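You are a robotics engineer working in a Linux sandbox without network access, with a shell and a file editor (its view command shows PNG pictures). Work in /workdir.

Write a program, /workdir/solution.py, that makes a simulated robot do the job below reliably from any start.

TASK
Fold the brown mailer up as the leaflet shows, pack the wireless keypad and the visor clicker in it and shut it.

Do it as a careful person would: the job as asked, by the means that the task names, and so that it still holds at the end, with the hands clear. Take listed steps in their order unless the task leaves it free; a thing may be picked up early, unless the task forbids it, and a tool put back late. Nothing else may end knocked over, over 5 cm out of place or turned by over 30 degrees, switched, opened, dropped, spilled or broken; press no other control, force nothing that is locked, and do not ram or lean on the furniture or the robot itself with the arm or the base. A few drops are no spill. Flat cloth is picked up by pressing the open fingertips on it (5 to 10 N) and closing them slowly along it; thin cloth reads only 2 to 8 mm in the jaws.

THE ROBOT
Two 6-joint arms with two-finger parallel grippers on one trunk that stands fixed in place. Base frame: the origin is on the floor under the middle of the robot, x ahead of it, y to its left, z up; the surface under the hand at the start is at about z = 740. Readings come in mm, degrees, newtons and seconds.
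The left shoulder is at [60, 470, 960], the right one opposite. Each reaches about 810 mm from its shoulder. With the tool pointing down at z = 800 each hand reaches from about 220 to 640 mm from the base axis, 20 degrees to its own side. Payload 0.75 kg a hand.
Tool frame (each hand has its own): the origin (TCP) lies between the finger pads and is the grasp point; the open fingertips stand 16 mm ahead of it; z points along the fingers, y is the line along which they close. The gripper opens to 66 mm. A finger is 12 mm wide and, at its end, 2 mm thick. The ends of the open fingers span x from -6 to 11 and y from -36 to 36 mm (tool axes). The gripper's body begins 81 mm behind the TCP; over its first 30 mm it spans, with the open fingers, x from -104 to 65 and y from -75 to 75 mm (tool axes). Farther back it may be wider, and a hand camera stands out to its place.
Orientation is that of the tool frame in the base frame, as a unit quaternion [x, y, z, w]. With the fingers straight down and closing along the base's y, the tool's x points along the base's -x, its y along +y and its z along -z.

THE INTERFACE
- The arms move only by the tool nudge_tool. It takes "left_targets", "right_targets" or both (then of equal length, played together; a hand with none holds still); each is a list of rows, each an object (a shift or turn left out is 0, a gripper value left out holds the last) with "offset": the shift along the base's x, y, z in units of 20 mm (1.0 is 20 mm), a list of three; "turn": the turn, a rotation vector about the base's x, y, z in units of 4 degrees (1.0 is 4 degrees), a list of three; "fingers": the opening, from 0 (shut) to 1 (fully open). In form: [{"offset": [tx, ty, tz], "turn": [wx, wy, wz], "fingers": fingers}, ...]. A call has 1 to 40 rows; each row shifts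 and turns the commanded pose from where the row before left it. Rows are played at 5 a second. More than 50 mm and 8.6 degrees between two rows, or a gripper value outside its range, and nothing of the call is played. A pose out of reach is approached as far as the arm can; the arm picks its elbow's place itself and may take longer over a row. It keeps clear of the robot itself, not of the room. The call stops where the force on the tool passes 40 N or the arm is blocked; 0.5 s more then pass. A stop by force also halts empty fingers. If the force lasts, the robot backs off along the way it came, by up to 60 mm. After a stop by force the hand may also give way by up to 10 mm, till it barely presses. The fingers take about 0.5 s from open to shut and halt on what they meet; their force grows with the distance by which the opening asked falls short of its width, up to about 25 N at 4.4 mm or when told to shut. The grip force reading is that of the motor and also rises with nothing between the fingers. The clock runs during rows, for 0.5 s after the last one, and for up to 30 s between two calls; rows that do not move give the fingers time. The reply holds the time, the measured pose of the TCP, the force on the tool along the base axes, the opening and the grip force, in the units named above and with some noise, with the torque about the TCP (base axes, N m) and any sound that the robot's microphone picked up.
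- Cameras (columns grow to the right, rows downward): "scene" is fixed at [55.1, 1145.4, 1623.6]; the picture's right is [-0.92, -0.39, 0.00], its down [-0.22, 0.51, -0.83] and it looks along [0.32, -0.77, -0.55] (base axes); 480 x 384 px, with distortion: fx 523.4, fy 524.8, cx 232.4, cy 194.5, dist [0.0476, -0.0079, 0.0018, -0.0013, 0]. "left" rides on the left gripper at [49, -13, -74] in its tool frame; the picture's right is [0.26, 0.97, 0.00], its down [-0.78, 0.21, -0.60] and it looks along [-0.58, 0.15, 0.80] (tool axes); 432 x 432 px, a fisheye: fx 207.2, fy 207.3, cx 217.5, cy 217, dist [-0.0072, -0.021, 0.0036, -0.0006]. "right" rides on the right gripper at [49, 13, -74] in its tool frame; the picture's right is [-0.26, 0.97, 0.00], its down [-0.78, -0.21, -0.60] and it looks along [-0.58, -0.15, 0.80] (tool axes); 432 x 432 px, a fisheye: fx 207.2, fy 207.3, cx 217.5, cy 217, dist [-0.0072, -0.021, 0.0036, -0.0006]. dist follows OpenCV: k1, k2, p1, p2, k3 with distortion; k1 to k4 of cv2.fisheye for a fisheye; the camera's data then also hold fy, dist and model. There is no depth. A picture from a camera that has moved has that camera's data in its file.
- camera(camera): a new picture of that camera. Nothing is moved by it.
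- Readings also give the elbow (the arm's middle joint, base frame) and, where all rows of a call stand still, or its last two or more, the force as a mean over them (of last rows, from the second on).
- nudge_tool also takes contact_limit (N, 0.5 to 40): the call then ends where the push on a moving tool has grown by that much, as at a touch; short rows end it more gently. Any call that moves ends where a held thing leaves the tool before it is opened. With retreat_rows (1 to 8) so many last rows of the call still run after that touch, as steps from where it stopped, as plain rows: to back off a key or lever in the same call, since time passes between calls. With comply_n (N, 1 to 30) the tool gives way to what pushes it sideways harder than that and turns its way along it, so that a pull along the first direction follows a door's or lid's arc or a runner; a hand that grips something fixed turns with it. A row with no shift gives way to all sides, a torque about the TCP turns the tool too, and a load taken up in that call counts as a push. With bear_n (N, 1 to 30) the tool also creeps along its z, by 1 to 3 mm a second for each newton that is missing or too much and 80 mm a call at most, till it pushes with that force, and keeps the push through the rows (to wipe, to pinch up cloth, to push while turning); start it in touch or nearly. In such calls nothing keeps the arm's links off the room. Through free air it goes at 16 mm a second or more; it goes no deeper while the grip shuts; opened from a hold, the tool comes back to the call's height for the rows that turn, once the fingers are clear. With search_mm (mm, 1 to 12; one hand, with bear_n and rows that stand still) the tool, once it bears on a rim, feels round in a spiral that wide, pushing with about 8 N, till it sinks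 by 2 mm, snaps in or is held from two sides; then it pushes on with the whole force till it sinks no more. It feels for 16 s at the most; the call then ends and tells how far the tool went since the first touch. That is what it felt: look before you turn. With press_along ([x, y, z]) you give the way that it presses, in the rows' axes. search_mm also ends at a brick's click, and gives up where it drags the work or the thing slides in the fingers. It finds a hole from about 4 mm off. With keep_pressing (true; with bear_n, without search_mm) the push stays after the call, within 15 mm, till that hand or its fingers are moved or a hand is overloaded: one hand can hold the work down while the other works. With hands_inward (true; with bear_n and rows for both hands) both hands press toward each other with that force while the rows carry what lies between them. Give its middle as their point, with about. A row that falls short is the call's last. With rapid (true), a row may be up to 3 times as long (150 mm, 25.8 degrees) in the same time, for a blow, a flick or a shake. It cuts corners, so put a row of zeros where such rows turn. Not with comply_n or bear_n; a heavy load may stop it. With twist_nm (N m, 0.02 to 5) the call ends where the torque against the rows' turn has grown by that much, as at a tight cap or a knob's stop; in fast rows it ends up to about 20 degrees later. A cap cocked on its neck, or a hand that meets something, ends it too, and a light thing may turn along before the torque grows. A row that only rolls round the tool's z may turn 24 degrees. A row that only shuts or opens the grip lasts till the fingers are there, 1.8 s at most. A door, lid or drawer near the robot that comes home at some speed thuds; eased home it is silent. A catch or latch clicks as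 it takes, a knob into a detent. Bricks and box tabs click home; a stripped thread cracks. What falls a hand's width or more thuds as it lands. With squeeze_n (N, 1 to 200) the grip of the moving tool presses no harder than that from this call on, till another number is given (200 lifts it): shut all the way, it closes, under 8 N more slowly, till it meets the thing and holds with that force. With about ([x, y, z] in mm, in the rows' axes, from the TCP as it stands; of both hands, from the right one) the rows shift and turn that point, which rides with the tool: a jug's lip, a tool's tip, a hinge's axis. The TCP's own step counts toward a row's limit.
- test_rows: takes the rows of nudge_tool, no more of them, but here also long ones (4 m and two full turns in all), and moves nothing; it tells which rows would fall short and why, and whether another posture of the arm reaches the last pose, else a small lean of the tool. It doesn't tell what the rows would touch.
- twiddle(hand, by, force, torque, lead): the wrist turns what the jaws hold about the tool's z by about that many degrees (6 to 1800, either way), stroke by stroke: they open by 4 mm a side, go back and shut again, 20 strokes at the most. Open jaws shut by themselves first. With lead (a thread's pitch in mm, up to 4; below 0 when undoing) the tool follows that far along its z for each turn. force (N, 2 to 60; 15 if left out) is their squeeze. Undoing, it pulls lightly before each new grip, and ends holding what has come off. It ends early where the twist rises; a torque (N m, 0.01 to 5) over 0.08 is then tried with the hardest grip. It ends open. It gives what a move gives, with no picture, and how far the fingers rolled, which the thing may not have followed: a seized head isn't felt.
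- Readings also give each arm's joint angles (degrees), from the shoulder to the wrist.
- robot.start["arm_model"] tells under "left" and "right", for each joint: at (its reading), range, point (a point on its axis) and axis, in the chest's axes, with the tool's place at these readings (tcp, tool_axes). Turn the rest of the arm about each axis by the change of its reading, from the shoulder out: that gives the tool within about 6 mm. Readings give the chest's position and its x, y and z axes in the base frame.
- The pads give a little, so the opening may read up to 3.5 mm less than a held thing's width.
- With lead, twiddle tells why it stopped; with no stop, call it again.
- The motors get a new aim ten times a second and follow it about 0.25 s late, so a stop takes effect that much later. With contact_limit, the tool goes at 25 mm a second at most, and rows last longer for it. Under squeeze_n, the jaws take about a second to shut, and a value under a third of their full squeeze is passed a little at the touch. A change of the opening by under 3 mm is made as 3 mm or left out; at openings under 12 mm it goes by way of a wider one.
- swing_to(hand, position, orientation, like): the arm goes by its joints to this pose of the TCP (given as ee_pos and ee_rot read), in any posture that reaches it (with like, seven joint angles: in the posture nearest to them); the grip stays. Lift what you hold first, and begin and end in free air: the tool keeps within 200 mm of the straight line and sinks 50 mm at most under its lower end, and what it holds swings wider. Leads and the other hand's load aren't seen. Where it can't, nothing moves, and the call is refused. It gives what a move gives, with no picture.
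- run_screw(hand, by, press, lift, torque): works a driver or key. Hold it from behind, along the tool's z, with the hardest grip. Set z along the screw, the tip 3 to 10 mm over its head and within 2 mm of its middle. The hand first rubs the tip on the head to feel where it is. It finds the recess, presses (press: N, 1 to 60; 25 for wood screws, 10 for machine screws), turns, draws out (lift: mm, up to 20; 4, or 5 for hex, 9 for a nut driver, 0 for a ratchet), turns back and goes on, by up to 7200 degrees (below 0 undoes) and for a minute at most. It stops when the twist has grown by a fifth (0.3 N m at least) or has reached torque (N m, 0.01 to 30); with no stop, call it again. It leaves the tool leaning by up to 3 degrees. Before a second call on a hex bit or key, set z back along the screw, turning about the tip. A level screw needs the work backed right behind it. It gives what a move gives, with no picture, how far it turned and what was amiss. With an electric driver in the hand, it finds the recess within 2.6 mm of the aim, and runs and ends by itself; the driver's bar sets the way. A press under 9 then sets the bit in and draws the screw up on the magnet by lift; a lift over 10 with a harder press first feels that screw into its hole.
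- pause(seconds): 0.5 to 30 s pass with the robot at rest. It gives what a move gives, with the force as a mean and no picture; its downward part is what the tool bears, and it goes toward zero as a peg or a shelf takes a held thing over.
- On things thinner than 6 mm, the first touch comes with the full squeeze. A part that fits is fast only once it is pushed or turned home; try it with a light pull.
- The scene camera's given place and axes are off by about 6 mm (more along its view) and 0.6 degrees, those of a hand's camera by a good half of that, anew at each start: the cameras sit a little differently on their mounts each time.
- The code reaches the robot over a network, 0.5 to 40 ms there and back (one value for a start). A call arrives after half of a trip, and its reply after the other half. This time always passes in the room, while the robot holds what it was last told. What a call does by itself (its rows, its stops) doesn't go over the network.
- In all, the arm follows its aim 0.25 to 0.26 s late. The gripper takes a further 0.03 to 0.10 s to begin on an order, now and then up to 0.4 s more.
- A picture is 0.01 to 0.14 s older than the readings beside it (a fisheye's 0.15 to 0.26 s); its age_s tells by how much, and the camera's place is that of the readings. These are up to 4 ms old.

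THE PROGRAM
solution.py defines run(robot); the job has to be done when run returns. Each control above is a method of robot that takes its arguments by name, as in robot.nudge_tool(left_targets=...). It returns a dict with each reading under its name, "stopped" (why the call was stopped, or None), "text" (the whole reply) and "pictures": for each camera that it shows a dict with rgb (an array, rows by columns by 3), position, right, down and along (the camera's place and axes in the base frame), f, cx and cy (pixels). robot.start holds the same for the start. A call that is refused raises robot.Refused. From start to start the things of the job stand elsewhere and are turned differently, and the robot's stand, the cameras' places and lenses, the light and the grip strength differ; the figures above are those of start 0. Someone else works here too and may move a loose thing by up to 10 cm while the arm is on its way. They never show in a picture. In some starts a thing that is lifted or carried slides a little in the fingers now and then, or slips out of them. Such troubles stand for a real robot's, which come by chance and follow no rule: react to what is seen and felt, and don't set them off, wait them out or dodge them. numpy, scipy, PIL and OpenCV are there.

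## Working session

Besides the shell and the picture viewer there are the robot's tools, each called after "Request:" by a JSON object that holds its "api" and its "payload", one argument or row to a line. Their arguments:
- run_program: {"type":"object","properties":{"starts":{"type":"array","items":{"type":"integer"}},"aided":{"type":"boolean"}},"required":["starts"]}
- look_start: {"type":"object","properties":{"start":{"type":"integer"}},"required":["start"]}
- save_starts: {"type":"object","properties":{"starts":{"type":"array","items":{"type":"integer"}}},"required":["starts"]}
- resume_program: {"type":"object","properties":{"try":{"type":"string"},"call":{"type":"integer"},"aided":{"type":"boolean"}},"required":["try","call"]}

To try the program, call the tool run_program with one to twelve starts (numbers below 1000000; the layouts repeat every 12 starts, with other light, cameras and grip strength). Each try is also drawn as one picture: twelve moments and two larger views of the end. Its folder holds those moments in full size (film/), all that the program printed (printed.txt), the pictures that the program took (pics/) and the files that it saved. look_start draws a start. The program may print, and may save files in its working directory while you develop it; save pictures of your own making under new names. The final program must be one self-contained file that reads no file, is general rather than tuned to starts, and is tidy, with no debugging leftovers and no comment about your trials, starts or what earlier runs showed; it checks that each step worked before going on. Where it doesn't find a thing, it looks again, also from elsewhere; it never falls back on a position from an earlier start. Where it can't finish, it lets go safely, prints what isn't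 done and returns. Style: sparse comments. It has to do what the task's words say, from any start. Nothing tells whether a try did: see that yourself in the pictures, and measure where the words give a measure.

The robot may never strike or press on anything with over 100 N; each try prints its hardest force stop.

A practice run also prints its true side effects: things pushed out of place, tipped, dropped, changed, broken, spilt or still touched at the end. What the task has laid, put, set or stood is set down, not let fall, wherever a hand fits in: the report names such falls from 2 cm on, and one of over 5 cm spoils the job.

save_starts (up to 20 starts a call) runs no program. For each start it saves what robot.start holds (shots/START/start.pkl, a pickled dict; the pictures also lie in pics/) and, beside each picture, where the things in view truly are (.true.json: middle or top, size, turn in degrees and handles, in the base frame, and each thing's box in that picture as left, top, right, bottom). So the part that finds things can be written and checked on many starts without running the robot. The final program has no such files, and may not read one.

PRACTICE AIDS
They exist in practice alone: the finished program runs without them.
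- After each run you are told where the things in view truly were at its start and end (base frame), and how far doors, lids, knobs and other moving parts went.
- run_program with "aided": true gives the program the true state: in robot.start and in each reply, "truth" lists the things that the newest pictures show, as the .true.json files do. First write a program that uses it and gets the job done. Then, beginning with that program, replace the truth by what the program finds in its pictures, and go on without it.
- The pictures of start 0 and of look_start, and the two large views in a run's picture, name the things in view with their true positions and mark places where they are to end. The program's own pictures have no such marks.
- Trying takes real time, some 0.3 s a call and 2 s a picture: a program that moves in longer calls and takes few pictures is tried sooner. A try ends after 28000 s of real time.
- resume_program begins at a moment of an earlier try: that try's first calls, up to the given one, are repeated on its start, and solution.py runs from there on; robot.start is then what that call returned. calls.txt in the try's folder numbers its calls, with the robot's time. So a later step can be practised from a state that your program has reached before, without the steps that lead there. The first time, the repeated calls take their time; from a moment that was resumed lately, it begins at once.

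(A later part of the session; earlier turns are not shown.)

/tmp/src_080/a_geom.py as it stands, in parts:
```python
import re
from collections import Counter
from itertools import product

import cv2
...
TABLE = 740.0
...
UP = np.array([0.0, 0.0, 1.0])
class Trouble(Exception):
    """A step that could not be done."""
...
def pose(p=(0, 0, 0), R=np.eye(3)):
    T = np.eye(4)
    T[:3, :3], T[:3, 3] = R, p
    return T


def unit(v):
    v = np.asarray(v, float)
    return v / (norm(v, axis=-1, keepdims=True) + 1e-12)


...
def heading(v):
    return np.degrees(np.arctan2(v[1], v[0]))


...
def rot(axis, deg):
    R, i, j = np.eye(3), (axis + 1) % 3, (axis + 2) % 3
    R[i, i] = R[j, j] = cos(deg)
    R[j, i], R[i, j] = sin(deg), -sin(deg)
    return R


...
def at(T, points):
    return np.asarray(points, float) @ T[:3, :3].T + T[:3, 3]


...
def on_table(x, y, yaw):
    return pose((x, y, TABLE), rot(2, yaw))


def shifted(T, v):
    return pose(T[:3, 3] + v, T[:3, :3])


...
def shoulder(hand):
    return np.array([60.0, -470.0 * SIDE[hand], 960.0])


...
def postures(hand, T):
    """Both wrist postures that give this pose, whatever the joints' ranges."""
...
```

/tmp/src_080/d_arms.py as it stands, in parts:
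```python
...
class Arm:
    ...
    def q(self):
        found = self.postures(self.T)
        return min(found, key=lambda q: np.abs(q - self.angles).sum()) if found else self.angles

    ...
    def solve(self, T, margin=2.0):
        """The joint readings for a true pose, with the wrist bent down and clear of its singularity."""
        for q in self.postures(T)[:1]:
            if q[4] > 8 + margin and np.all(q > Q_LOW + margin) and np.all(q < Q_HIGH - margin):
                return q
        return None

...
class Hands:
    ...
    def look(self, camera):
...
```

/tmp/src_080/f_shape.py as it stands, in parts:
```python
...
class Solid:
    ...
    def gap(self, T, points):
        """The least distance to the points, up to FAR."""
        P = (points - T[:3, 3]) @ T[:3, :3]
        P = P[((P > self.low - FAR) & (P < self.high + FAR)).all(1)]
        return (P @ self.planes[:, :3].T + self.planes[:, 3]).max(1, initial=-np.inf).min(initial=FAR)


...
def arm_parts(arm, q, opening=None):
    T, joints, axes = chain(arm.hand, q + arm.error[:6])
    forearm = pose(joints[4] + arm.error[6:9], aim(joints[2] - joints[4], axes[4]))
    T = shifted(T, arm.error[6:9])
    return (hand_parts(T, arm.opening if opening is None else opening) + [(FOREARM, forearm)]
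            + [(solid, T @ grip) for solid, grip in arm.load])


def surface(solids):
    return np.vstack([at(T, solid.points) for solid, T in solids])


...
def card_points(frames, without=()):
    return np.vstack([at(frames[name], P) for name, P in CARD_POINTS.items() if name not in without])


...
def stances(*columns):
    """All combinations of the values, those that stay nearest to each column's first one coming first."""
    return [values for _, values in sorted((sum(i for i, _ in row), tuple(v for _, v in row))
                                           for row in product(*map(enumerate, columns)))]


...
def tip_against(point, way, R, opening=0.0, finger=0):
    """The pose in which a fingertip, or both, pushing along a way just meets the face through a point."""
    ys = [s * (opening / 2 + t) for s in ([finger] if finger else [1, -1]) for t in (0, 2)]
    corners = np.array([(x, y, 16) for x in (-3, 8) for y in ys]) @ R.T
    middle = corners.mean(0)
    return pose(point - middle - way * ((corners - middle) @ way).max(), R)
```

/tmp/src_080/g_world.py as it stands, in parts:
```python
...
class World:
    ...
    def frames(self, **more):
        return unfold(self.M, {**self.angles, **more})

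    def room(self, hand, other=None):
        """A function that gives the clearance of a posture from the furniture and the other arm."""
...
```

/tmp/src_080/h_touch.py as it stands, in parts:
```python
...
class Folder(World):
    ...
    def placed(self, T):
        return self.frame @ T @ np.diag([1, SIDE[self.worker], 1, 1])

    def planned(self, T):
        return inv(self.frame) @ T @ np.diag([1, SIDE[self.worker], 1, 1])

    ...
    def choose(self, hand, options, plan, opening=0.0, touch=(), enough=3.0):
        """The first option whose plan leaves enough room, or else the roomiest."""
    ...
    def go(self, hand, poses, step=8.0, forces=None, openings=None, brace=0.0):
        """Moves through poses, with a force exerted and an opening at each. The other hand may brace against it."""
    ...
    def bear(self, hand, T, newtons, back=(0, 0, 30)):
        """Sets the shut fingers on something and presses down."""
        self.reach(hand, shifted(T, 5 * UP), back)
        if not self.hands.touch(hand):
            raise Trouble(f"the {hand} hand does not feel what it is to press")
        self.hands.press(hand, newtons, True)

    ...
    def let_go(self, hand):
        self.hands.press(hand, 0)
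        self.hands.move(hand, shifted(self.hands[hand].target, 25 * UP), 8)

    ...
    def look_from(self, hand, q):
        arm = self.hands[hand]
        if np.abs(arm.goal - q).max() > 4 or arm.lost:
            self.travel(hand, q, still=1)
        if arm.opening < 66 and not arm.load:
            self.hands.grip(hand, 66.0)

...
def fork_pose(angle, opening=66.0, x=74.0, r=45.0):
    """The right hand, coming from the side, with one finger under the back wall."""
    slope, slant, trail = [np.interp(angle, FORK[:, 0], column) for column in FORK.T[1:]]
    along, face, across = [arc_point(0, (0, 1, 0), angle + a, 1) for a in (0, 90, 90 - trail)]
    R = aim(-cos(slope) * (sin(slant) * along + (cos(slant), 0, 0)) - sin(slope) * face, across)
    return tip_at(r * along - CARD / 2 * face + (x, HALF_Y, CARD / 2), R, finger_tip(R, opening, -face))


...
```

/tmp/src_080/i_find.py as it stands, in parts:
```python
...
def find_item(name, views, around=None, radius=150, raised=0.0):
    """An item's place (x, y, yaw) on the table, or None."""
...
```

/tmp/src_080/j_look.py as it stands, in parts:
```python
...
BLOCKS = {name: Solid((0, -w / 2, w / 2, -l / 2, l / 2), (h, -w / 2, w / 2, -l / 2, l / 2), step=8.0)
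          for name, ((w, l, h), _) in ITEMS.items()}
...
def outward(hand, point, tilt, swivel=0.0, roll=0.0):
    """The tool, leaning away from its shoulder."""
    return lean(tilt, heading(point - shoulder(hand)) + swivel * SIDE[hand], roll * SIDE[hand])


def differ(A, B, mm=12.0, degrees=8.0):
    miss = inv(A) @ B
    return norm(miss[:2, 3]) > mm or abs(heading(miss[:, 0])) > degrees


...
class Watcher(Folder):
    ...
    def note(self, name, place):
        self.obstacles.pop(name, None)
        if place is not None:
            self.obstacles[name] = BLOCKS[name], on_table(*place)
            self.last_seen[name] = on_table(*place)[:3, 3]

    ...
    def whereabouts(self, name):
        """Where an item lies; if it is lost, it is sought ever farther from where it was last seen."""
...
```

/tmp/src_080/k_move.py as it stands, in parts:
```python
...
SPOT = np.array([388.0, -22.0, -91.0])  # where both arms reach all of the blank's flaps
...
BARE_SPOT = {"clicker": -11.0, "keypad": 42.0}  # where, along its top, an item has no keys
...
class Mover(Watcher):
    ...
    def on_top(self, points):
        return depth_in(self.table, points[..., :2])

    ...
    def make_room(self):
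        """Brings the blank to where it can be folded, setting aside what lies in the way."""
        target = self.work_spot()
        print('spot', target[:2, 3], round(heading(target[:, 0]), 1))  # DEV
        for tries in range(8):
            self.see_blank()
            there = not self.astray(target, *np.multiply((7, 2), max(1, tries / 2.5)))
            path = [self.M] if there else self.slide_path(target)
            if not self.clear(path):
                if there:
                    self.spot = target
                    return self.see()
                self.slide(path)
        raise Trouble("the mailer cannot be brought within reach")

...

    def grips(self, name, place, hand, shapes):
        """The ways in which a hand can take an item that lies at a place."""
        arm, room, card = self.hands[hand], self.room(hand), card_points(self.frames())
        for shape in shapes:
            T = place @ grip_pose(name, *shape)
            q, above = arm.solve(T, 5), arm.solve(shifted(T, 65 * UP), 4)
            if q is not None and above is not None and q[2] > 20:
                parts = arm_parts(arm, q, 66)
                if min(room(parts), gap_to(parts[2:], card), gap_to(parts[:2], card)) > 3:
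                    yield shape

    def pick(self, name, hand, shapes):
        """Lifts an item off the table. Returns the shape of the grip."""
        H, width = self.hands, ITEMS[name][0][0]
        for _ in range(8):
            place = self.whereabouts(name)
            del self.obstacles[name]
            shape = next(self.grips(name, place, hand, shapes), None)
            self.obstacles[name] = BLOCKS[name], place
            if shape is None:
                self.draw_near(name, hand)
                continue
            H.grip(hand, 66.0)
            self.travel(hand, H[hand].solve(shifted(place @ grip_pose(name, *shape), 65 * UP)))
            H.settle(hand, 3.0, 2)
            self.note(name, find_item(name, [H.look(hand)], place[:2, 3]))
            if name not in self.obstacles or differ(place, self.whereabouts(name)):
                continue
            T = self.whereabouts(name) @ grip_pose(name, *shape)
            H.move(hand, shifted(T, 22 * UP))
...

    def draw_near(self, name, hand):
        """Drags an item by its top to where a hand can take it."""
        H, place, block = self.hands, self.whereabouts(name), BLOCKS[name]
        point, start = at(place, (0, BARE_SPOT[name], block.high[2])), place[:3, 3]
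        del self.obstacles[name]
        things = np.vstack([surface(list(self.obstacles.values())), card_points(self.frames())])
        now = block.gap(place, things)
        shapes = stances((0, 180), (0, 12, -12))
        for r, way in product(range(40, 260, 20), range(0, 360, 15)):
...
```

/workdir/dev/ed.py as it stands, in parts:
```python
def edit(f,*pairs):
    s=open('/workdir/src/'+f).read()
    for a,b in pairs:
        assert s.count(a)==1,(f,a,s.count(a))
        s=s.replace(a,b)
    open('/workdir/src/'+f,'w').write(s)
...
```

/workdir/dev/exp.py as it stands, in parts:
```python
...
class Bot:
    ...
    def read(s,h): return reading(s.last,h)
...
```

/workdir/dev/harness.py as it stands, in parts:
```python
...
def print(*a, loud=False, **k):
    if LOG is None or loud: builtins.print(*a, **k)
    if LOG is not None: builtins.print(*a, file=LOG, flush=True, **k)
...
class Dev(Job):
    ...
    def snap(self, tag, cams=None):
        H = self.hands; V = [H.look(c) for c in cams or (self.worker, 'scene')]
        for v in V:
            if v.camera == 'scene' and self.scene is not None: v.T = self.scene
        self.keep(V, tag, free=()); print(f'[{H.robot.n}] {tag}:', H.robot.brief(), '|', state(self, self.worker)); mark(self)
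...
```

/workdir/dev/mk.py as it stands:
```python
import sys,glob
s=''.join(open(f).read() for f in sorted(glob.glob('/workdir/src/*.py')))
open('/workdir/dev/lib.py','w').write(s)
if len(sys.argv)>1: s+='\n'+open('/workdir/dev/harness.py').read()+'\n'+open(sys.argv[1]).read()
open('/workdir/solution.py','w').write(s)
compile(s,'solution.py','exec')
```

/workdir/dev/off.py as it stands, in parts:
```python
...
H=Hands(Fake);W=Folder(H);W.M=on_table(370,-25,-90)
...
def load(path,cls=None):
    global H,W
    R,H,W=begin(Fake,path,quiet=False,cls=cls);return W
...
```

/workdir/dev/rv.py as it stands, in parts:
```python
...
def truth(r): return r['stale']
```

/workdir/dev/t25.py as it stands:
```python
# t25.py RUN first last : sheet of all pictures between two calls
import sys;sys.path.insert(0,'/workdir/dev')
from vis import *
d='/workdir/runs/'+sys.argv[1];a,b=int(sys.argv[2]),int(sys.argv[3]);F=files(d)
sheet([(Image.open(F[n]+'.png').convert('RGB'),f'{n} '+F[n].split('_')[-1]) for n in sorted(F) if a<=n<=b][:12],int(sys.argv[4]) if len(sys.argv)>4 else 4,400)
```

```bash
cd /workdir; cat dev/off.py; cat dev/e14.py; ls runs/080_start123/m | sort -n | tail -22 | tr '\n' ' '; sed -n 1,138p src/c_fit.py | grep -n "def \|^class " ; grep -n "def lean" -A8 src/*.py; grep -n "def tip_against" -A8 src/*.py; grep -n "def stances" -A8 src/*.py
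```

```text
import sys;sys.path.insert(0,'/workdir/dev')
exec(open('/workdir/dev/lib.py').read());exec(open('/workdir/dev/harness.py').read())
class Fake:
    start=pickle.load(open('/workdir/shots/55/start.pkl','rb'));Refused=Exception
H=Hands(Fake);W=Folder(H);W.M=on_table(370,-25,-90)
for h in HANDS: H[h].goal=PARK.copy()
def put(h,T,opening=0):
    H[h].goal=H[h].solve(W.placed(T),3);H[h].opening=opening;assert H[h].goal is not None
def detail(h,steps,opening=0,touch=()):
    room=W.room(h)
    for T,st in steps:
        q=H[h].solve(W.placed(T),3)
        if q is None: print(st,'unreachable',H[h].postures(W.placed(T))[:1]);continue
        P=arm_parts(H[h],q,opening);F=W.frames(**st)
        g={n:(gap_to(P[:2],at(F[n],CARD_POINTS[n])),gap_to(P[2:],at(F[n],CARD_POINTS[n]))) for n in PANELS}
        print({ABBR(k):round(v) for k,v in st.items()},'room %.0f'%room(P),'q',q.round(),' '.join(f'{ABBR(n)}:{a:.0f}/{b:.0f}' for n,(a,b) in g.items() if min(a,b)<14))
def rank(h,options,plan,opening=0,touch=(),n=8):
    room=W.room(h);r=sorted([(W.rate(h,plan(o),opening,touch,room),i,o) for i,o in enumerate(options)],key=lambda t:(-t[0],t[1]))
    print(h,' '.join(f'{o}:{g:.0f}' for g,i,o in r[:n]));return r[0][2]
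from itertools import product
from scipy.optimize import differential_evolution as de
W.M=on_table(378,-25,-90)
def hold_pose(x,y,t,hd,ro,z=3.): return tip_against(np.array([x,y,z]),-UP,lean(t,hd,ro))
def design(bounds,make,holder='left',it=20,pop=8,cost=lambda v:0,cap=16):
    """make(v) -> (holder pose, holder touch, [(steps, opening, touch)...])"""
    h=OTHER[holder]
    def score(v,show=False):
        T,ht,strokes=make(v);H[h].goal=PARK;g=30
        if T is not None:
            states=[(T,st) for steps,_,_ in strokes for _,st in steps]
            g=W.rate(holder,states,0,ht)
            if show: detail(holder,[states[0],states[-1]])
            if g<-50: return 100
            put(holder,T)
        else: H[holder].goal=PARK
        for steps,w,touch in strokes:
            g=min(g,W.rate(h,steps,w,touch))
            if show: detail(h,steps,w)
        return -max(min(g,cap+.1*(g-cap)),-90)+cost(v)
    r=de(score,bounds,maxiter=it,popsize=pop,seed=1,polish=False,tol=0);print('best',r.x.round(),round(-r.fun,1));score(r.x,True);return r.x
def load(path,cls=None):
    global H,W
    R,H,W=begin(Fake,path,quiet=False,cls=cls);return W
def here(h,opening=None):
    detail(h,[(W.planned(H[h].target),{})],H[h].opening if opening is None else opening)
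def run(robot):
    R,H,W=begin(robot,'/workdir/runs/074_start103/m/956.pkl')
    play(W,6,7)
868.pkl 874.pkl 881.pkl 885.pkl 891.pkl 896.pkl 901.pkl 932.pkl 938.pkl 945.pkl 949.pkl 955.pkl 960.pkl 965.pkl 1018.pkl 1024.pkl 1031.pkl 1035.pkl 1041.pkl 1046.pkl 1051.pkl 1082.pkl 5:def rim_now(frames, index, lift):
10:def contours(view, frames):
33:def match_edges(view, frames, reach, inner=False):
54:def locate_camera(view, frames, reach=28):
71:def hangs_on(panel, crease):
81:def state_frames(x):
85:def refine(views, x, prior, spread, reaches):
108:def agreement(views, x):
122:def scan(views, x, prior, spread, which):
132:def fit_mailer(views, priors, spread):
src/f_shape.py:76:def lean(tilt, toward, roll=0):
src/f_shape.py-77-    """The tool, tilted to point toward a heading. Unrolled, its camera is below and its fingers close across."""
src/f_shape.py-78-    return rot(2, toward) @ rot(1, -tilt) @ DOWN @ rot(2, roll)
src/f_shape.py-79-
src/f_shape.py-80-
src/f_shape.py-81-def stances(*columns):
src/f_shape.py-82-    """All combinations of the values, those that stay nearest to each column's first one coming first."""
src/f_shape.py-83-    return [values for _, values in sorted((sum(i for i, _ in row), tuple(v for _, v in row))
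src/f_shape.py-84-                                           for row in product(*map(enumerate, columns)))]
src/f_shape.py:91:def tip_against(point, way, R, opening=0.0, finger=0):
src/f_shape.py-92-    """The pose in which a fingertip, or both, pushing along a way just meets the face through a point."""
src/f_shape.py-93-    ys = [s * (opening / 2 + t) for s in ([finger] if finger else [1, -1]) for t in (0, 2)]
src/f_shape.py-94-    corners = np.array([(x, y, 16) for x in (-3, 8) for y in ys]) @ R.T
src/f_shape.py-95-    middle = corners.mean(0)
src/f_shape.py-96-    return pose(point - middle - way * ((corners - middle) @ way).max(), R)
src/f_shape.py:81:def stances(*columns):
src/f_shape.py-82-    """All combinations of the values, those that stay nearest to each column's first one coming first."""
src/f_shape.py-83-    return [values for _, values in sorted((sum(i for i, _ in row), tuple(v for _, v in row))
src/f_shape.py-84-                                           for row in product(*map(enumerate, columns)))]
src/f_shape.py-85-
src/f_shape.py-86-
src/f_shape.py-87-def tip_at(point, R, tip=TIP):
src/f_shape.py-88-    return pose(point - R @ tip, R)
src/f_shape.py-89-
```

```bash
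cd /workdir; python3 dev/mk.py; cat > /tmp/a.py <<'E'
exec(open('/workdir/dev/off.py').read())
W=load('/workdir/runs/080_start123/m/901.pkl');hand='left'
print(W.worker,{k:(v[1][:2,3],heading(v[1][:,0])) for k,v in W.obstacles.items()}, H['left'].error)
print(H.robot.truth['visor clicker'], W.G@np.r_[H.robot.truth['visor clicker']['centre'],1])
for pl in ((661,51.8,-143.1),(663.6,49.3,-142.7)):
  place=on_table(*pl);point=at(place,(0,-11,17));room=W.room(hand)
  for st in stances((42,48,54,58,62),(0,12,25),(0,-25)):
    T=tip_against(point,-UP,outward(hand,point,*st));q=H[hand].solve(T,3)
    if q is None: print(st,'unreach',end='; ');continue
    P=arm_parts(H[hand],q,0);print(st,q[2].round(),q[4].round(),'room %.0f'%room(P),'tab %.0f'%(surface(P[2:])[:,2].min()-TABLE),end='; ')
  print()
E
timeout 100 python3 /tmp/a.py; python3 dev/t25.py 080_start123 900 932 4
```

```text
/workdir
left {'leaflet': (array([796., -76.]), np.float64(-135.0)), 'keypad': (array([ 283.9, -343.5]), np.float64(79.38246591160322))} [ 0.4  0.1 -0.5  1.4 -2.7 -0.9  0.1  1.  -1.6  1.7  1.8 -3.  -0.1  0.2  0.1]
{'name': 'visor clicker', 'centre': [657.0, 58.0, 748.0], 'size': [40.0, 72.0, 17.0], 'yaw': -140.0, 'tilt': 0, 'foot_top_z': [740.0, 757.0], 'call': -9} [662.2  51.9 748.    1. ]
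(42, 0, 0) 45.0 30.0 room 30 tab 46; (42, 0, -25) 45.0 30.0 room 30 tab 43; (42, 12, 0) 42.0 34.0 room 30 tab 46; (48, 0, 0) 54.0 18.0 room 30 tab 36; (42, 12, -25) 43.0 34.0 room 30 tab 43; (42, 25, 0) unreach; (48, 0, -25) 54.0 18.0 room 30 tab 33; (48, 12, 0) 51.0 24.0 room 30 tab 36; (54, 0, 0) unreach; (42, 25, -25) unreach; (48, 12, -25) 52.0 24.0 room 30 tab 33; (48, 25, 0) unreach; (54, 0, -25) unreach; (54, 12, 0) 58.0 17.0 room 25 tab 25; (58, 0, 0) unreach; (48, 25, -25) unreach; (54, 12, -25) 58.0 17.0 room 22 tab 22; (54, 25, 0) 49.0 32.0 room 25 tab 25; (58, 0, -25) unreach; (58, 12, 0) 61.0 16.0 room 18 tab 18; (62, 0, 0) unreach; (54, 25, -25) 50.0 32.0 room 22 tab 22; (58, 12, -25) 61.0 16.0 room 14 tab 14; (58, 25, 0) 52.0 31.0 room 18 tab 18; (62, 0, -25) unreach; (62, 12, 0) 63.0 18.0 room 11 tab 11; (58, 25, -25) 53.0 31.0 room 14 tab 14; (62, 12, -25) 63.0 18.0 room 7 tab 7; (62, 25, 0) 55.0 32.0 room 11 tab 11; (62, 25, -25) 55.0 32.0 room 7 tab 7; 
(42, 0, 0) 43.0 32.0 room 30 tab 46; (42, 0, -25) 43.0 32.0 room 30 tab 43; (42, 12, 0) unreach; (48, 0, 0) 52.0 19.0 room 30 tab 36; (42, 12, -25) unreach; (42, 25, 0) unreach; (48, 0, -25) 52.0 19.0 room 30 tab 33; (48, 12, 0) 49.0 25.0 room 30 tab 36; (54, 0, 0) unreach; (42, 25, -25) unreach; (48, 12, -25) 50.0 24.0 room 30 tab 33; (48, 25, 0) unreach; (54, 0, -25) unreach; (54, 12, 0) 56.0 17.0 room 25 tab 25; (58, 0, 0) unreach; (48, 25, -25) unreach; (54, 12, -25) 56.0 17.0 room 22 tab 22; (54, 25, 0) unreach; (58, 0, -25) unreach; (58, 12, 0) 59.0 16.0 room 18 tab 18; (62, 0, 0) unreach; (54, 25, -25) unreach; (58, 12, -25) 59.0 16.0 room 14 tab 14; (58, 25, 0) unreach; (62, 0, -25) unreach; (62, 12, 0) 62.0 18.0 room 11 tab 11; (58, 25, -25) unreach; (62, 12, -25) 62.0 18.0 room 7 tab 7; (62, 25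, 0) unreach; (62, 25, -25) unreach; 
```

View /workdir/v/a.png

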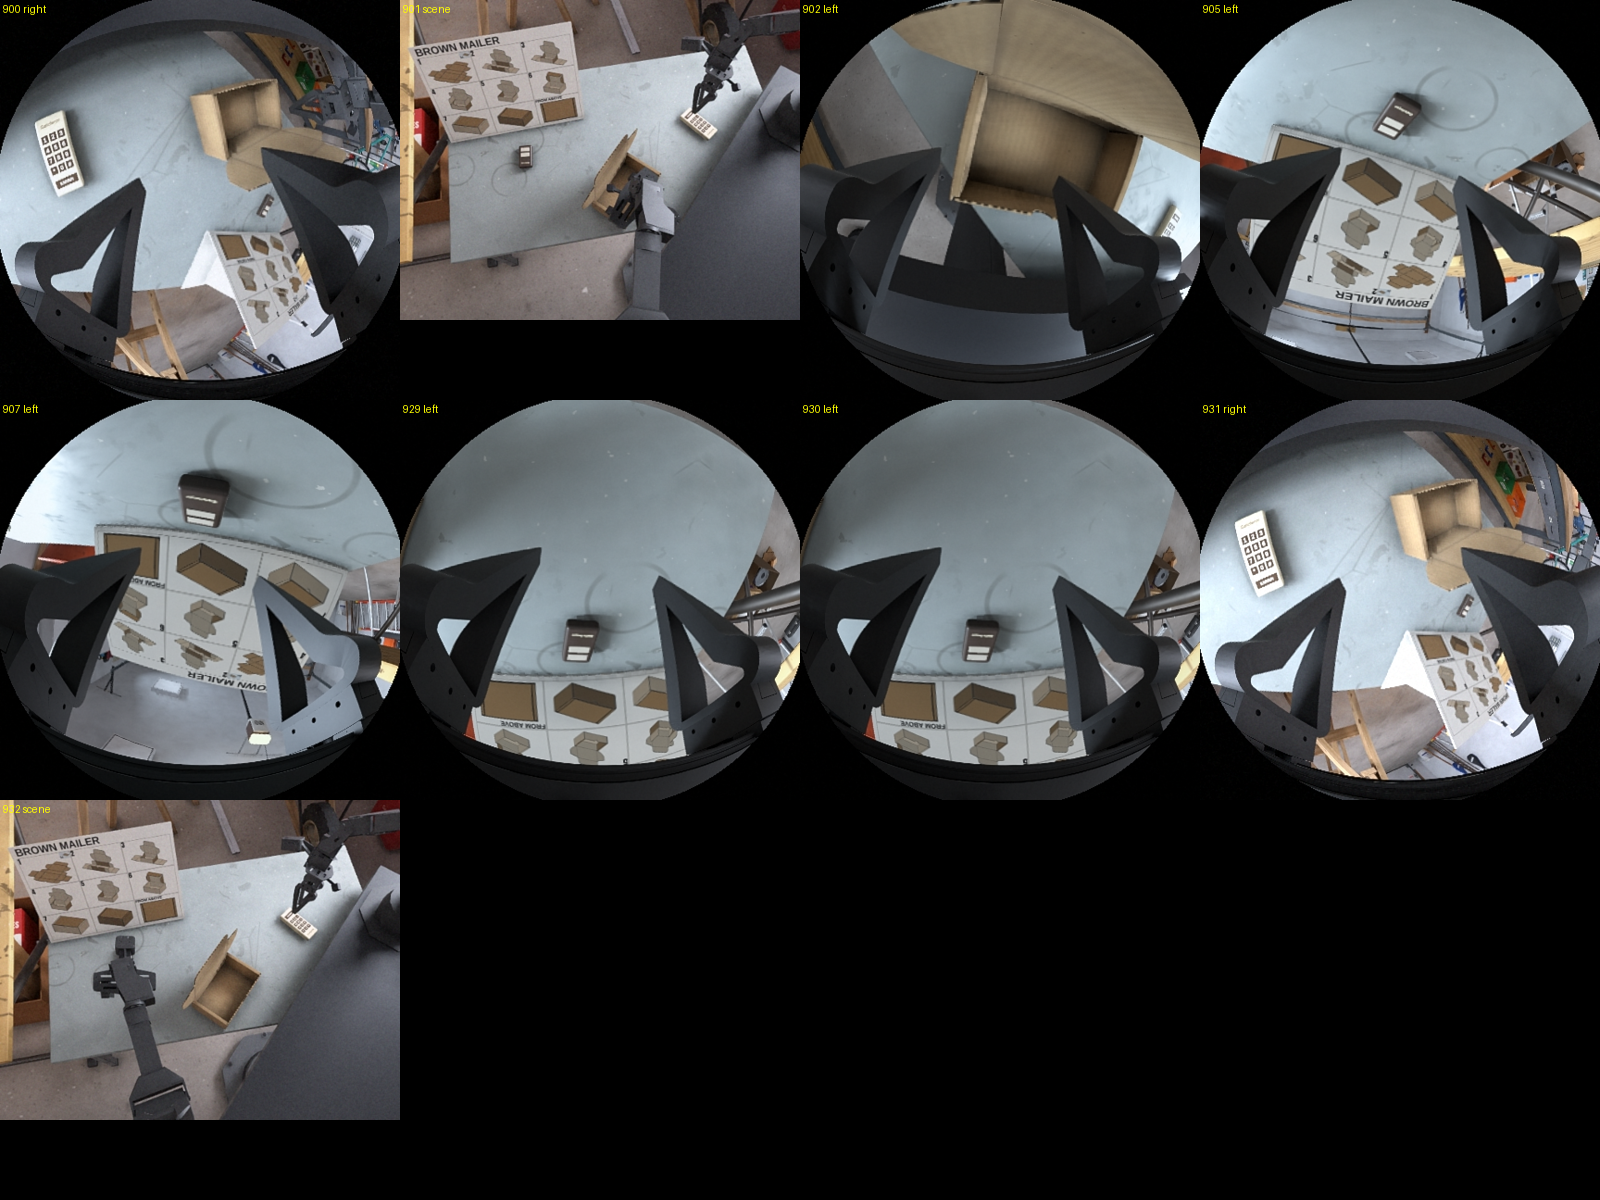

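```bash
cd /workdir; awk '$1>910 && $1<926' runs/080_start123/forces.txt | cut -d'|' -f1 | cut -c1-80; grep -n "ODD" runs/080_start123/log.txt | head; python3 - <<'E'
import pickle
s=pickle.load(open('/workdir/shots/55/start.pkl','rb'))
print([j['range'] for j in s['arm_model']['left']['joints']] if 'joints' in s['arm_model']['left'] else s['arm_model']['left'].keys())
E
sed -n 1,75p src/f_shape.py | grep -n "Solid\|def " | head -30
```

```text
911 1473 nudge l [642.6  74.2 774.4] F [ 3.  -0.3  1.2] 3 w 0.0 
912 1474 nudge l [639.7  73.4 770.4] F [-4.9  1.5  3.4] 6 w 0.0 
913 1475 nudge l [639.1  73.5 769.8] F [ 1.3 -1.8 -0.6] 2 w 0.0 
914 1476 nudge l [642.8  72.8 775.2] F [-0.4  0.4 -3.4] 3 w 0.0 
915 1476 nudge l [644.8  73.2 778.8] F [12.5 -6.  -6.7] 15 w 0.0 
916 1477 nudge l [642.   74.  774.6] F [ 6.6 -2.6 -1.3] 7 w 0.0 
917 1478 nudge l [639.5  75.1 770.2] F [ 2.8 -1.4  3.6] 5 w 0.0 
918 1479 nudge l [639.5  74.8 770.2] F [-0.7  0.9  5.1] 5 w 0.0 
919 1479 nudge l [639.7  74.7 770.1] F [-3.6  2.3  7.4] 9 w 0.0 
920 1480 nudge l [640.1  74.4 770.1] F [-9.   4.4  9.8] 14 w 0.0 
921 1481 nudge l [640.   74.7 769.9] F [ 9.  -3.1  8.6] 13 w 0.0 
922 1485 nudge l [543.7 171.5 770.2] F [ 6.4 -3.3 -5.7] 9 w 0.0 
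923 1486 nudge l [543.9 172.8 769.7] F [ 1.5 -0.5 -0.3] 2 w 0.0 
924 1488 nudge l [547.7 173.6 796.2] F [ 6.7 -1.4 -6.4] 9 w 0.0 
925 1490 nudge l [547.  173.9 796.4] F [ 6.2 -2.9 -5.4] 9 w 65.6 
11:  [102] ODD stopped in row 17 (right hand): the force on the tool passed its limit at 40 N (the readings are from after the stop); the commanded pose is now the measured one
57:  [500] ODD heard: click, click
74:  [681] ODD heard: click, click
dict_keys(['at', 'range', 'point', 'axis', 'slides', 'tcp', 'tool_axes'])
5:class Solid:
8:    def __init__(self, *slices, step=15.0):
16:    def gap(self, T, points):
24:FINGER = Solid((16, -3, 8, 0, 2), (0, -6.5, 11.5, 0, 8.5), (-25, -15.5, 21, 0, 18), (-52, -26, 31.5, 1, 26),
26:BODY = [Solid((-72, -14, 25, -76, 76), (-101, -14, 25, -76, 76)),
27:        Solid((-72, 25, 62, -24, 24), (-83, 25, 67, -24, 24), (-93, 25, 60, -24, 24)),
28:        Solid((-80, -37, 20, -20, 20), (-135, -37, 20, -22, 22), (-230, -30, 30, -32, 32)),
29:        Solid((-98, -112, -106, -23, 23), (-120, -123, -37, -23, 23), (-143, -78, -37, -23, 23))]
30:FOREARM = Solid((0, -32, 32, -35, 35), (330, -32, 32, -35, 35), step=25.0)
34:def hand_parts(T, opening):
39:def arm_parts(arm, q, opening=None):
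47:def surface(solids):
51:def gap_to(solids, points):
55:def gap_between(A, B):
59:def card_samples(step=8.0):
72:def card_points(frames, without=()):
```

```bash
cd /workdir; cat > /tmp/e.py <<'E'
exec(open('dev/ed.py').read())
edit('a_geom.py',("from collections import Counter\n","from collections import Counter\nfrom contextlib import contextmanager\n"))
edit('k_move.py',
("""    def grips(self, name, place, hand, shapes):""",
"""    @contextmanager
    def ignoring(self, name):
        thing = self.obstacles.pop(name)
        try:
            yield
        finally:
            self.obstacles[name] = thing

    def grips(self, name, place, hand, shapes):"""),
("""        for _ in range(8):
            place = self.whereabouts(name)
            del self.obstacles[name]
            shape = next(self.grips(name, place, hand, shapes), None)
            self.obstacles[name] = BLOCKS[name], place
            if shape is None:
                self.draw_near(name, hand)
""","""        for tries in range(8):
            place = self.whereabouts(name)
            with self.ignoring(name):
                shape = next(self.grips(name, place, hand, shapes), None)
            if shape is None:
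                self.draw_near(name, hand, 8 + tries)
"""))
s=open('src/k_move.py').read();i=s.index("    def draw_near(")
s=s[:i]+'''    def step_into_reach(self, name, place, hand):
        """The shortest free shift that takes an item to where a hand can grip it."""
        block, shapes = BLOCKS[name], stances((0, 180), (0, 12, -12))
        things = np.vstack([surface(list(self.obstacles.values())), card_points(self.frames())])
        least = min(block.gap(place, things), 12) - 1
        for r, way in product(range(40, 260, 20), range(0, 360, 15)):
            step = rot(2, way) @ (r, 0, 0)
            if (self.on_top(place[:3, 3] + step) > 45 and all(block.gap(shifted(place, t * step), things) > least for t in (0.3, 0.6, 1))
                    and all(any(self.grips(name, shifted(place, t * step) @ pose(R=rot(2, a)), hand, shapes))
                            for t, a in ((0.8, 0), (1, 15), (1, -15)))):
                return step
        raise Trouble(f"the {name} is out of reach")

    def draw_near(self, name, hand, newtons):
        """Drags an item by its top to where a hand can take it."""
        H, place = self.hands, self.whereabouts(name)
        point = at(place, (0, BARE_SPOT[name], BLOCKS[name].high[2]))

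        def plan(tilt, *stance):
            nearer = np.linspace(0, 0.1 * step @ unit(shoulder(hand) - point), 3)  # the tool rights itself as it comes in
            return [(self.planned(tip_against(point + t * step, -UP, outward(hand, point, tilt - less, *stance))), {})
                    for t, less in zip((0, 0.5, 1), nearer)]

        with self.ignoring(name):
            step = self.step_into_reach(name, place, hand)
            stance = self.choose(hand, stances((30, 42, 48, 54, 10, 60, -18), (0, 12, -12, 25, -25), (0, 25, -25)), plan, enough=12)
        poses = [T for T, _ in plan(*stance)]
        print('draw', name, step, stance)  # DEV
        above = H[hand].solve(shifted(self.placed(poses[0]) @ pose((0, 0, -50)), 25 * UP))
        if above is not None:
            self.look_from(hand, above)
            self.note(name, find_item(name, [H.look(hand)], place[:2, 3]))
        if not differ(place, self.whereabouts(name), 10):
            with self.ignoring(name):
                self.bear(hand, poses[0], newtons)
            lift = (self.planned(H[hand].target) - poses[0])[2, 3] * UP
            self.go(hand, [shifted(T, lift) for T in poses[1:]], 8, 2 * [-newtons * UP])
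            self.snap('drawn', (hand, 'scene'))  # DEV
            self.let_go(hand)
            self.obstacles[name] = BLOCKS[name], shifted(place, step)
'''
open('src/k_move.py','w').write(s)
E
python3 /tmp/e.py; grep -n "129" /dev/null; grep -n -B6 -A8 "cannot reach" runs/080_start129/log.txt | cut -c1-200; sed -n 1,130p src/l_fold.py
```

```text
21-MARK 1 call 150 t 310 cpu 42
22-[164] back_wall:  | saw  0.71  
23-  hook z -1.5 in -1.8 up -14.9 6.3
24-[184] lift: box=384,-23,-94 back=5 lid=-2 | saw back=4 Rbe=-1 0.71  
25-  hook z -1.6 in -2.5 up -4.1 6.3
26-[202] lift: back=8 front=1 lid=-1 Rbe=4 Rwing=-1 | saw back=8 Rbe=3 0.68  
27:Trying to raise the back wall: the right arm cannot reach
28-   ^ at 215 ['back_wall', 'go', 'joint_path']
29-[218] failed: back=104 Rbe=10 | r tip [72.  39.3 47.1] aim [74.4 36.7 42.8] F [-5.5 12.1 -3.6] w 10.7
30-[227] recover: TILT 1 box=343,-6,-108 back=59 lid=2 Rwing=1 | saw back=61 Rbe=38 0.70 OFF Rbe=38/10 
31-[237] recover: box=333,-16,-115 Lfe=1 lid=1 Rwing=0 | saw back=44 Rbe=9 0.82  
32-slide [-125.    0.    3.] [ 70. -10.   3.] (0, 0)
33-  slid [array([ 3.9,  2. , -0.4]), array([-0.3, -0.5, -1.2])]
34-[282] move_to: box=383,-20,-100 back=41 Ltop=1 lid=0 | saw  0.82  
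35-slide [-125.    0.    3.] [125.   0.   3.] (0, 0)


# ------------------------------------------------------ folding the walls

CREEP = 8  # seconds for which a crease is held so that it keeps more of its bend


class Builder(Mover):
    """Steps two to five of the leaflet."""

    def __init__(self, hands):
        super().__init__(hands)
        self.bending, self.done, self.strokes = (), set(), Counter()
        self.clicks = {}  # how many had been heard before each side wall was rolled

    def wait(self, seconds):
        self.hands.wait(seconds)

    def stays(self, name, good, least):
        """Whether a crease keeps enough of its bend; less will do once it has had three strokes."""
        return self.angle(name) >= (good if self.strokes[self.named(name)] < 3 else least)

    def begin(self, hand, *creases):
        """Notes which creases a hand is about to bend, and brings the mailer back if it has drifted."""
        self.employ(hand)
        self.bending = [self.named(name) for name in creases]
        for _ in range(2):
            if self.astray(self.spot) and self.angle("lid") < 13:
                self.park(*HANDS)
                try:
                    self.move_to(self.spot)
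                except Trouble as trouble:
                    print("The mailer stays where it is:", trouble)
                    break
        self.employ(hand)

    def move_to(self, target):
        """Slides the mailer, by a finished side wall if it has one."""
        H = self.hands
        if not self.locked:
            self.slide([between(self.M, target, t) for t in np.linspace(0, 1, 17)])
            return self.see()

        def grip(tilt, slant):
            return tip_at(np.array([85.0, -12, 44]), rot(1, tilt) @ rot(0, slant) @ lean(0, 180, -90))

        hand = min(self.locked, key=lambda h: SIDE[h] * self.M[1, 3])
        self.employ(hand)
        T = grip(*self.choose(hand, stances((0,), (12, 20, 28)), lambda *s: [(grip(*s), {})], 40.0))
        self.reach(hand, shifted(T, 30 * UP), 15 * UP, 40.0)
        self.go(hand, [T])
        if 6 < H.grip(hand, 0.0) < 16:
            H.joint_path(hand, [target @ inv(self.M) @ self.placed(T)])
            self.M = target
            self.go(hand, [shifted(T, 2 * UP), T])
            H.settle(hand, 1.5, 2)
        H.grip(hand, 40.0)
        self.go(hand, [shifted(T, 55 * UP)])
        self.see()

    def lift(self, stroke, creases, high, tries=4):
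        """Hooks a flap up till it stays off the table. Returns whether it does."""
        for _ in range(tries):
            self.hook(*stroke)
            self.see(*creases)
            if high():
                return True
            if self.astray(self.spot, 14, 4.5):
                raise Trouble("the mailer has slipped")
        return False

    def back_wall(self):
        H, hand, creases = self.hands, "right", ("back", "right back ear")
        self.begin(hand, *creases)
        if not self.stays("back", 70, 60):
            self.hold(55, -30, 43, 89, 38)
            self.see()
            if self.angle("back") < 5.5 and not self.lift(BACK_HOOK, creases, lambda: self.angle("back") > 5.5):
                raise Trouble("the back wall does not lift")
            self.strokes["back"] += 1
            first = max(self.angle("back") - 20, 0)
            T, z = fork_pose(first, 66, 146, 44), 0.0
            self.reach(hand, shifted(T, 0 if first else 9 * UP), (25, 0, 0) if first else 40 * UP, 66.0)
            if not first:
                H.touch(hand)
                z = max(self.fingertip(hand, -UP)[2], -3) + 1.5
            self.go(hand, [shifted(T, (z + 1) * UP)] + [shifted(fork_pose(first, 66, x, 44), z * UP) for x in (140, 72)], 5)
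            for low, high, opening in ((first + 10, 70, 66), (70, 112, 9), (112, 130, 30)):
                H[hand].opening, angles = opening, np.linspace(low, high, 7)
                self.go(hand, [fork_pose(a, opening) for a in angles], 8, [arc_point(0, (0, 1, 0), a + 90, a / 18) for a in angles])
            self.wait(CREEP)
            T = fork_pose(75, 30)
            self.go(hand, [fork_pose(a, 30) for a in (115, 100, 85)] + [T, shifted(T, (0, 12, 0)), shifted(T, (80, 15, 35))])
            self.angles["back"] = 73.0
            self.see(*creases)
            self.let_go(self.holder)
        if not self.stays("back", 70, 60):
            raise Trouble("the back wall does not stay up")

    def front_wall(self):
        hand, crease, way, stance = "right", (60, -HALF_Y, 0), (0, -1, 0), (-11, -90)
        creases = "front", "left front ear", "right front ear"
        self.begin(hand, *creases)
        if self.angle("front") < 14:
            self.hold(-50, -8, 43, -9, 228)
            self.see()
            if not self.lift(FRONT_HOOK, ["front"], lambda: self.angle("front") > 14):
                raise Trouble("the front wall does not lift")
            self.let_go(self.holder)

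        def opening(angle):
            return float(np.interp(angle, (100, 130), (66, 30)))

        def shove(angle):
            return shove_pose(crease, way, stance, angle, WALL, min(16, angle / 2.5), 14, opening(angle))

        if not self.stays("front", 88, 76):
            self.begin(hand, *creases)
            self.hold(-15, 33, 30, 37, 140)
            self.see("front")
            self.strokes["front"] += 1
            forth, back = np.linspace(max(self.angle("front"), 20), 160, 22), np.arange(160, 69, -10)
            self.reach(hand, shifted(shove(forth[0]), (0, -9, 0)), 30 * UP, 66.0)
            self.go(hand, [shove(a) for a in forth], 8, [arc_point(0, way, a + 90, min(a / 20, 6)) for a in forth], [opening(a) for a in forth])
            self.wait(CREEP)
            self.go(hand, [shove(a) for a in back] + [hook_pose(crease, way, stance, 75, 85, pitch=15)], 8, None, [opening(a) for a in back] + [66])
            self.angles.update(zip(creases, (95.0, -40.0, -40.0)))
            self.park(*HANDS)
            self.see(*creases, "back")
        if not self.stays("front", 88, 76):
```

```bash
cd /workdir; python3 dev/mk.py; grep -n "^spot" runs/080_start129/log.txt; cat > /tmp/a.py <<'E'
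exec(open('/workdir/dev/off.py').read())
W=load('/workdir/runs/080_start129/m/202.pkl');hand='right'
print(W.M[:2,3],heading(W.M[:,0]),H[hand].error)
for M in (W.M,on_table(*SPOT)):
  for a in (70,90,105,112,118,124,130): print(a,H[hand].postures(M@fork_pose(a,30))[:1],end=' ')
  print()
E
timeout 100 python3 /tmp/a.py; grep -B8 -A6 "does not stay up" runs/080_start126/log.txt | cut -c1-190;  grep -B10 -A8 "does not lift" runs/080_start128/log.txt | cut -c1-190
```

```text
6:spot [386. -22.] -91.0
/workdir
[383.4 -22.4] -93.44929147594229 [ 1.2  0.6 -0.3 -3.2 -0.1  4.4 -0.2  2.4  1.1  4.4  5.4  4.   0.3 -0.2 -0.1]
70 [array([  22.2,   47.4,  102.3,  104.5,   63. , -131.4])] 90 [array([  22.8,   45.5,  103.7,   99.7,   61.7, -148.4])] 105 [array([  25. ,   42.9,  109.8,  106.7,   57.3, -165.8])] 112 [array([  26.5,   41.5,  113.2,  112.3,   54.9, -172.6])] 118 [array([  27.9,   40.2,  115.1,  115.2,   52.2, -172.4])] 124 [array([  29.5,   39. ,  117.1,  119.1,   49.6, -173. ])] 130 [array([  31.2,   38.1,  119.1,  124.1,   47.2, -174.6])] 
70 [array([  21.7,   49. ,   98. ,  100.5,   64.1, -128.2])] 90 [array([  22.3,   47.1,   99.4,   95.7,   63.1, -145.4])] 105 [array([  24.2,   44.2,  106. ,  102.1,   58.3, -162.6])] 112 [array([  25.5,   42.8,  109.6,  107.3,   55.7, -169.3])] 118 [array([  26.8,   41.4,  111.7,  109.9,   52.9, -169.1])] 124 [array([  28.2,   40.1,  113.9,  113.5,   50.2, -169.7])] 130 [array([  29.8,   39.1,  116.1,  118.2,   47.7, -171.3])] 
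[185] make_room: box=379,-27,-92 Ltop=1 Rtop=1 | saw  0.78  
MARK 1 call 185 t 334 cpu 45
[199] back_wall: box=380,-27,-92 | saw  0.70  
  hook z -1.1 in -1.5 up -18.6 6.3
[217] lift: box=379,-27,-93 back=3 lid=-1 Rtop=0 | saw back=4 Rbe=-1 0.69  
  hook z -0.9 in -1.0 up -3.6 6.3
[238] lift: box=379,-28,-94 back=7 front=1 lid=-2 Rwing=-1 | saw back=7 Rbe=-1 0.68  
[259] back_wall: box=380,-28,-94 Ltop=0 lid=-1 | saw back=8 Rbe=-1 0.66  
Trying to raise the back wall: the back wall does not stay up
   ^ at 261 ['back_wall']
[264] failed:  | r tip [226.8 -43.7 212.6] aim [226.1 -42.6 211.9] F [ 0.5 -1.7 -1.1] w 66.0
[270] recover:  | saw back=11 Rbe=3 0.67  
[278] recover:  | saw back=9 Rbe=-1 0.82  
[295] back_wall:  | saw  0.67  
  [312] ODD stopped in row 5 (right hand): the held thing left the tool; the commanded pose is now the measured one
[470] lift:  | saw Router=2 Rtop=-1 Rinner=0 0.77  
  hook z -4.0 in 1.7 up -10.6 0.0
[483] hooked: box=388,-14,-94 | r tip [148.9  -5.8  78.8] aim [150.7  -0.   80.2] F [ 0.8 -1.2 -5.1] w 65.9
[488] lift:  | saw Router=2 Rtop=-2 Rinner=0 0.77  
  hook z -4.0 in 1.9 up -10.4 0.0
[503] hooked: front=88 Rbe=84 | r tip [147.7  -4.7  80.7] aim [150.8  -0.   80.3] F [ 1.2 -0.7 -5.4] w 65.9
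[508] lift:  | saw Router=3 Rtop=-2 Rinner=1 0.76  
  hook z -4.0 in 1.8 up -12.6 0.0
[526] hooked: Rinner=10 Rtop=1 | r tip [144.7  -5.3  81.1] aim [150.7  -0.   80.2] F [ 1.  -1.1 -5.3] w 65.9
[531] lift:  | saw Router=3 Rtop=2 Rinner=4 0.77  
Trying to roll the right side wall in: the right side wall does not lift
   ^ at 531 ['side_wall', 'raise_side']
[534] failed:  | r tip [226.5 -43.1 213.2] aim [225.5 -42.9 211.9] F [-3.2  5.8  0.2] w 65.9
[540] recover:  | saw Router=4 Rtop=-3 Rinner=8 back=62 0.77  
[548] recover:  | saw Router=2 Rtop=9 Rinner=-2 back=63 0.87  
[566] hold_middle: box=390,-16,-93 | saw  0.76  
[583] raise_side: box=389,-16,-93 Louter=1 Rbe=85 Rinner=16 Router=47 Rtop=6 | saw Router=47 Rtop=9 Rinner=13 0.77  
[592] curl: back=62 Rfe=89 Rinner=34 Router=82 Rtop=62 | r tip [80.  -4.3 67.6] aim [83.5 -0.  63.1] F [-6.9  2.2  7.1] w 0.0
[607] curl_side: back=63 Rbe=82 Rfe=85 Rinner=16 Router=50 Rtop=36 | saw Router=49 Rtop=31 Rinner=23 back=64 front=88 0.88  
```

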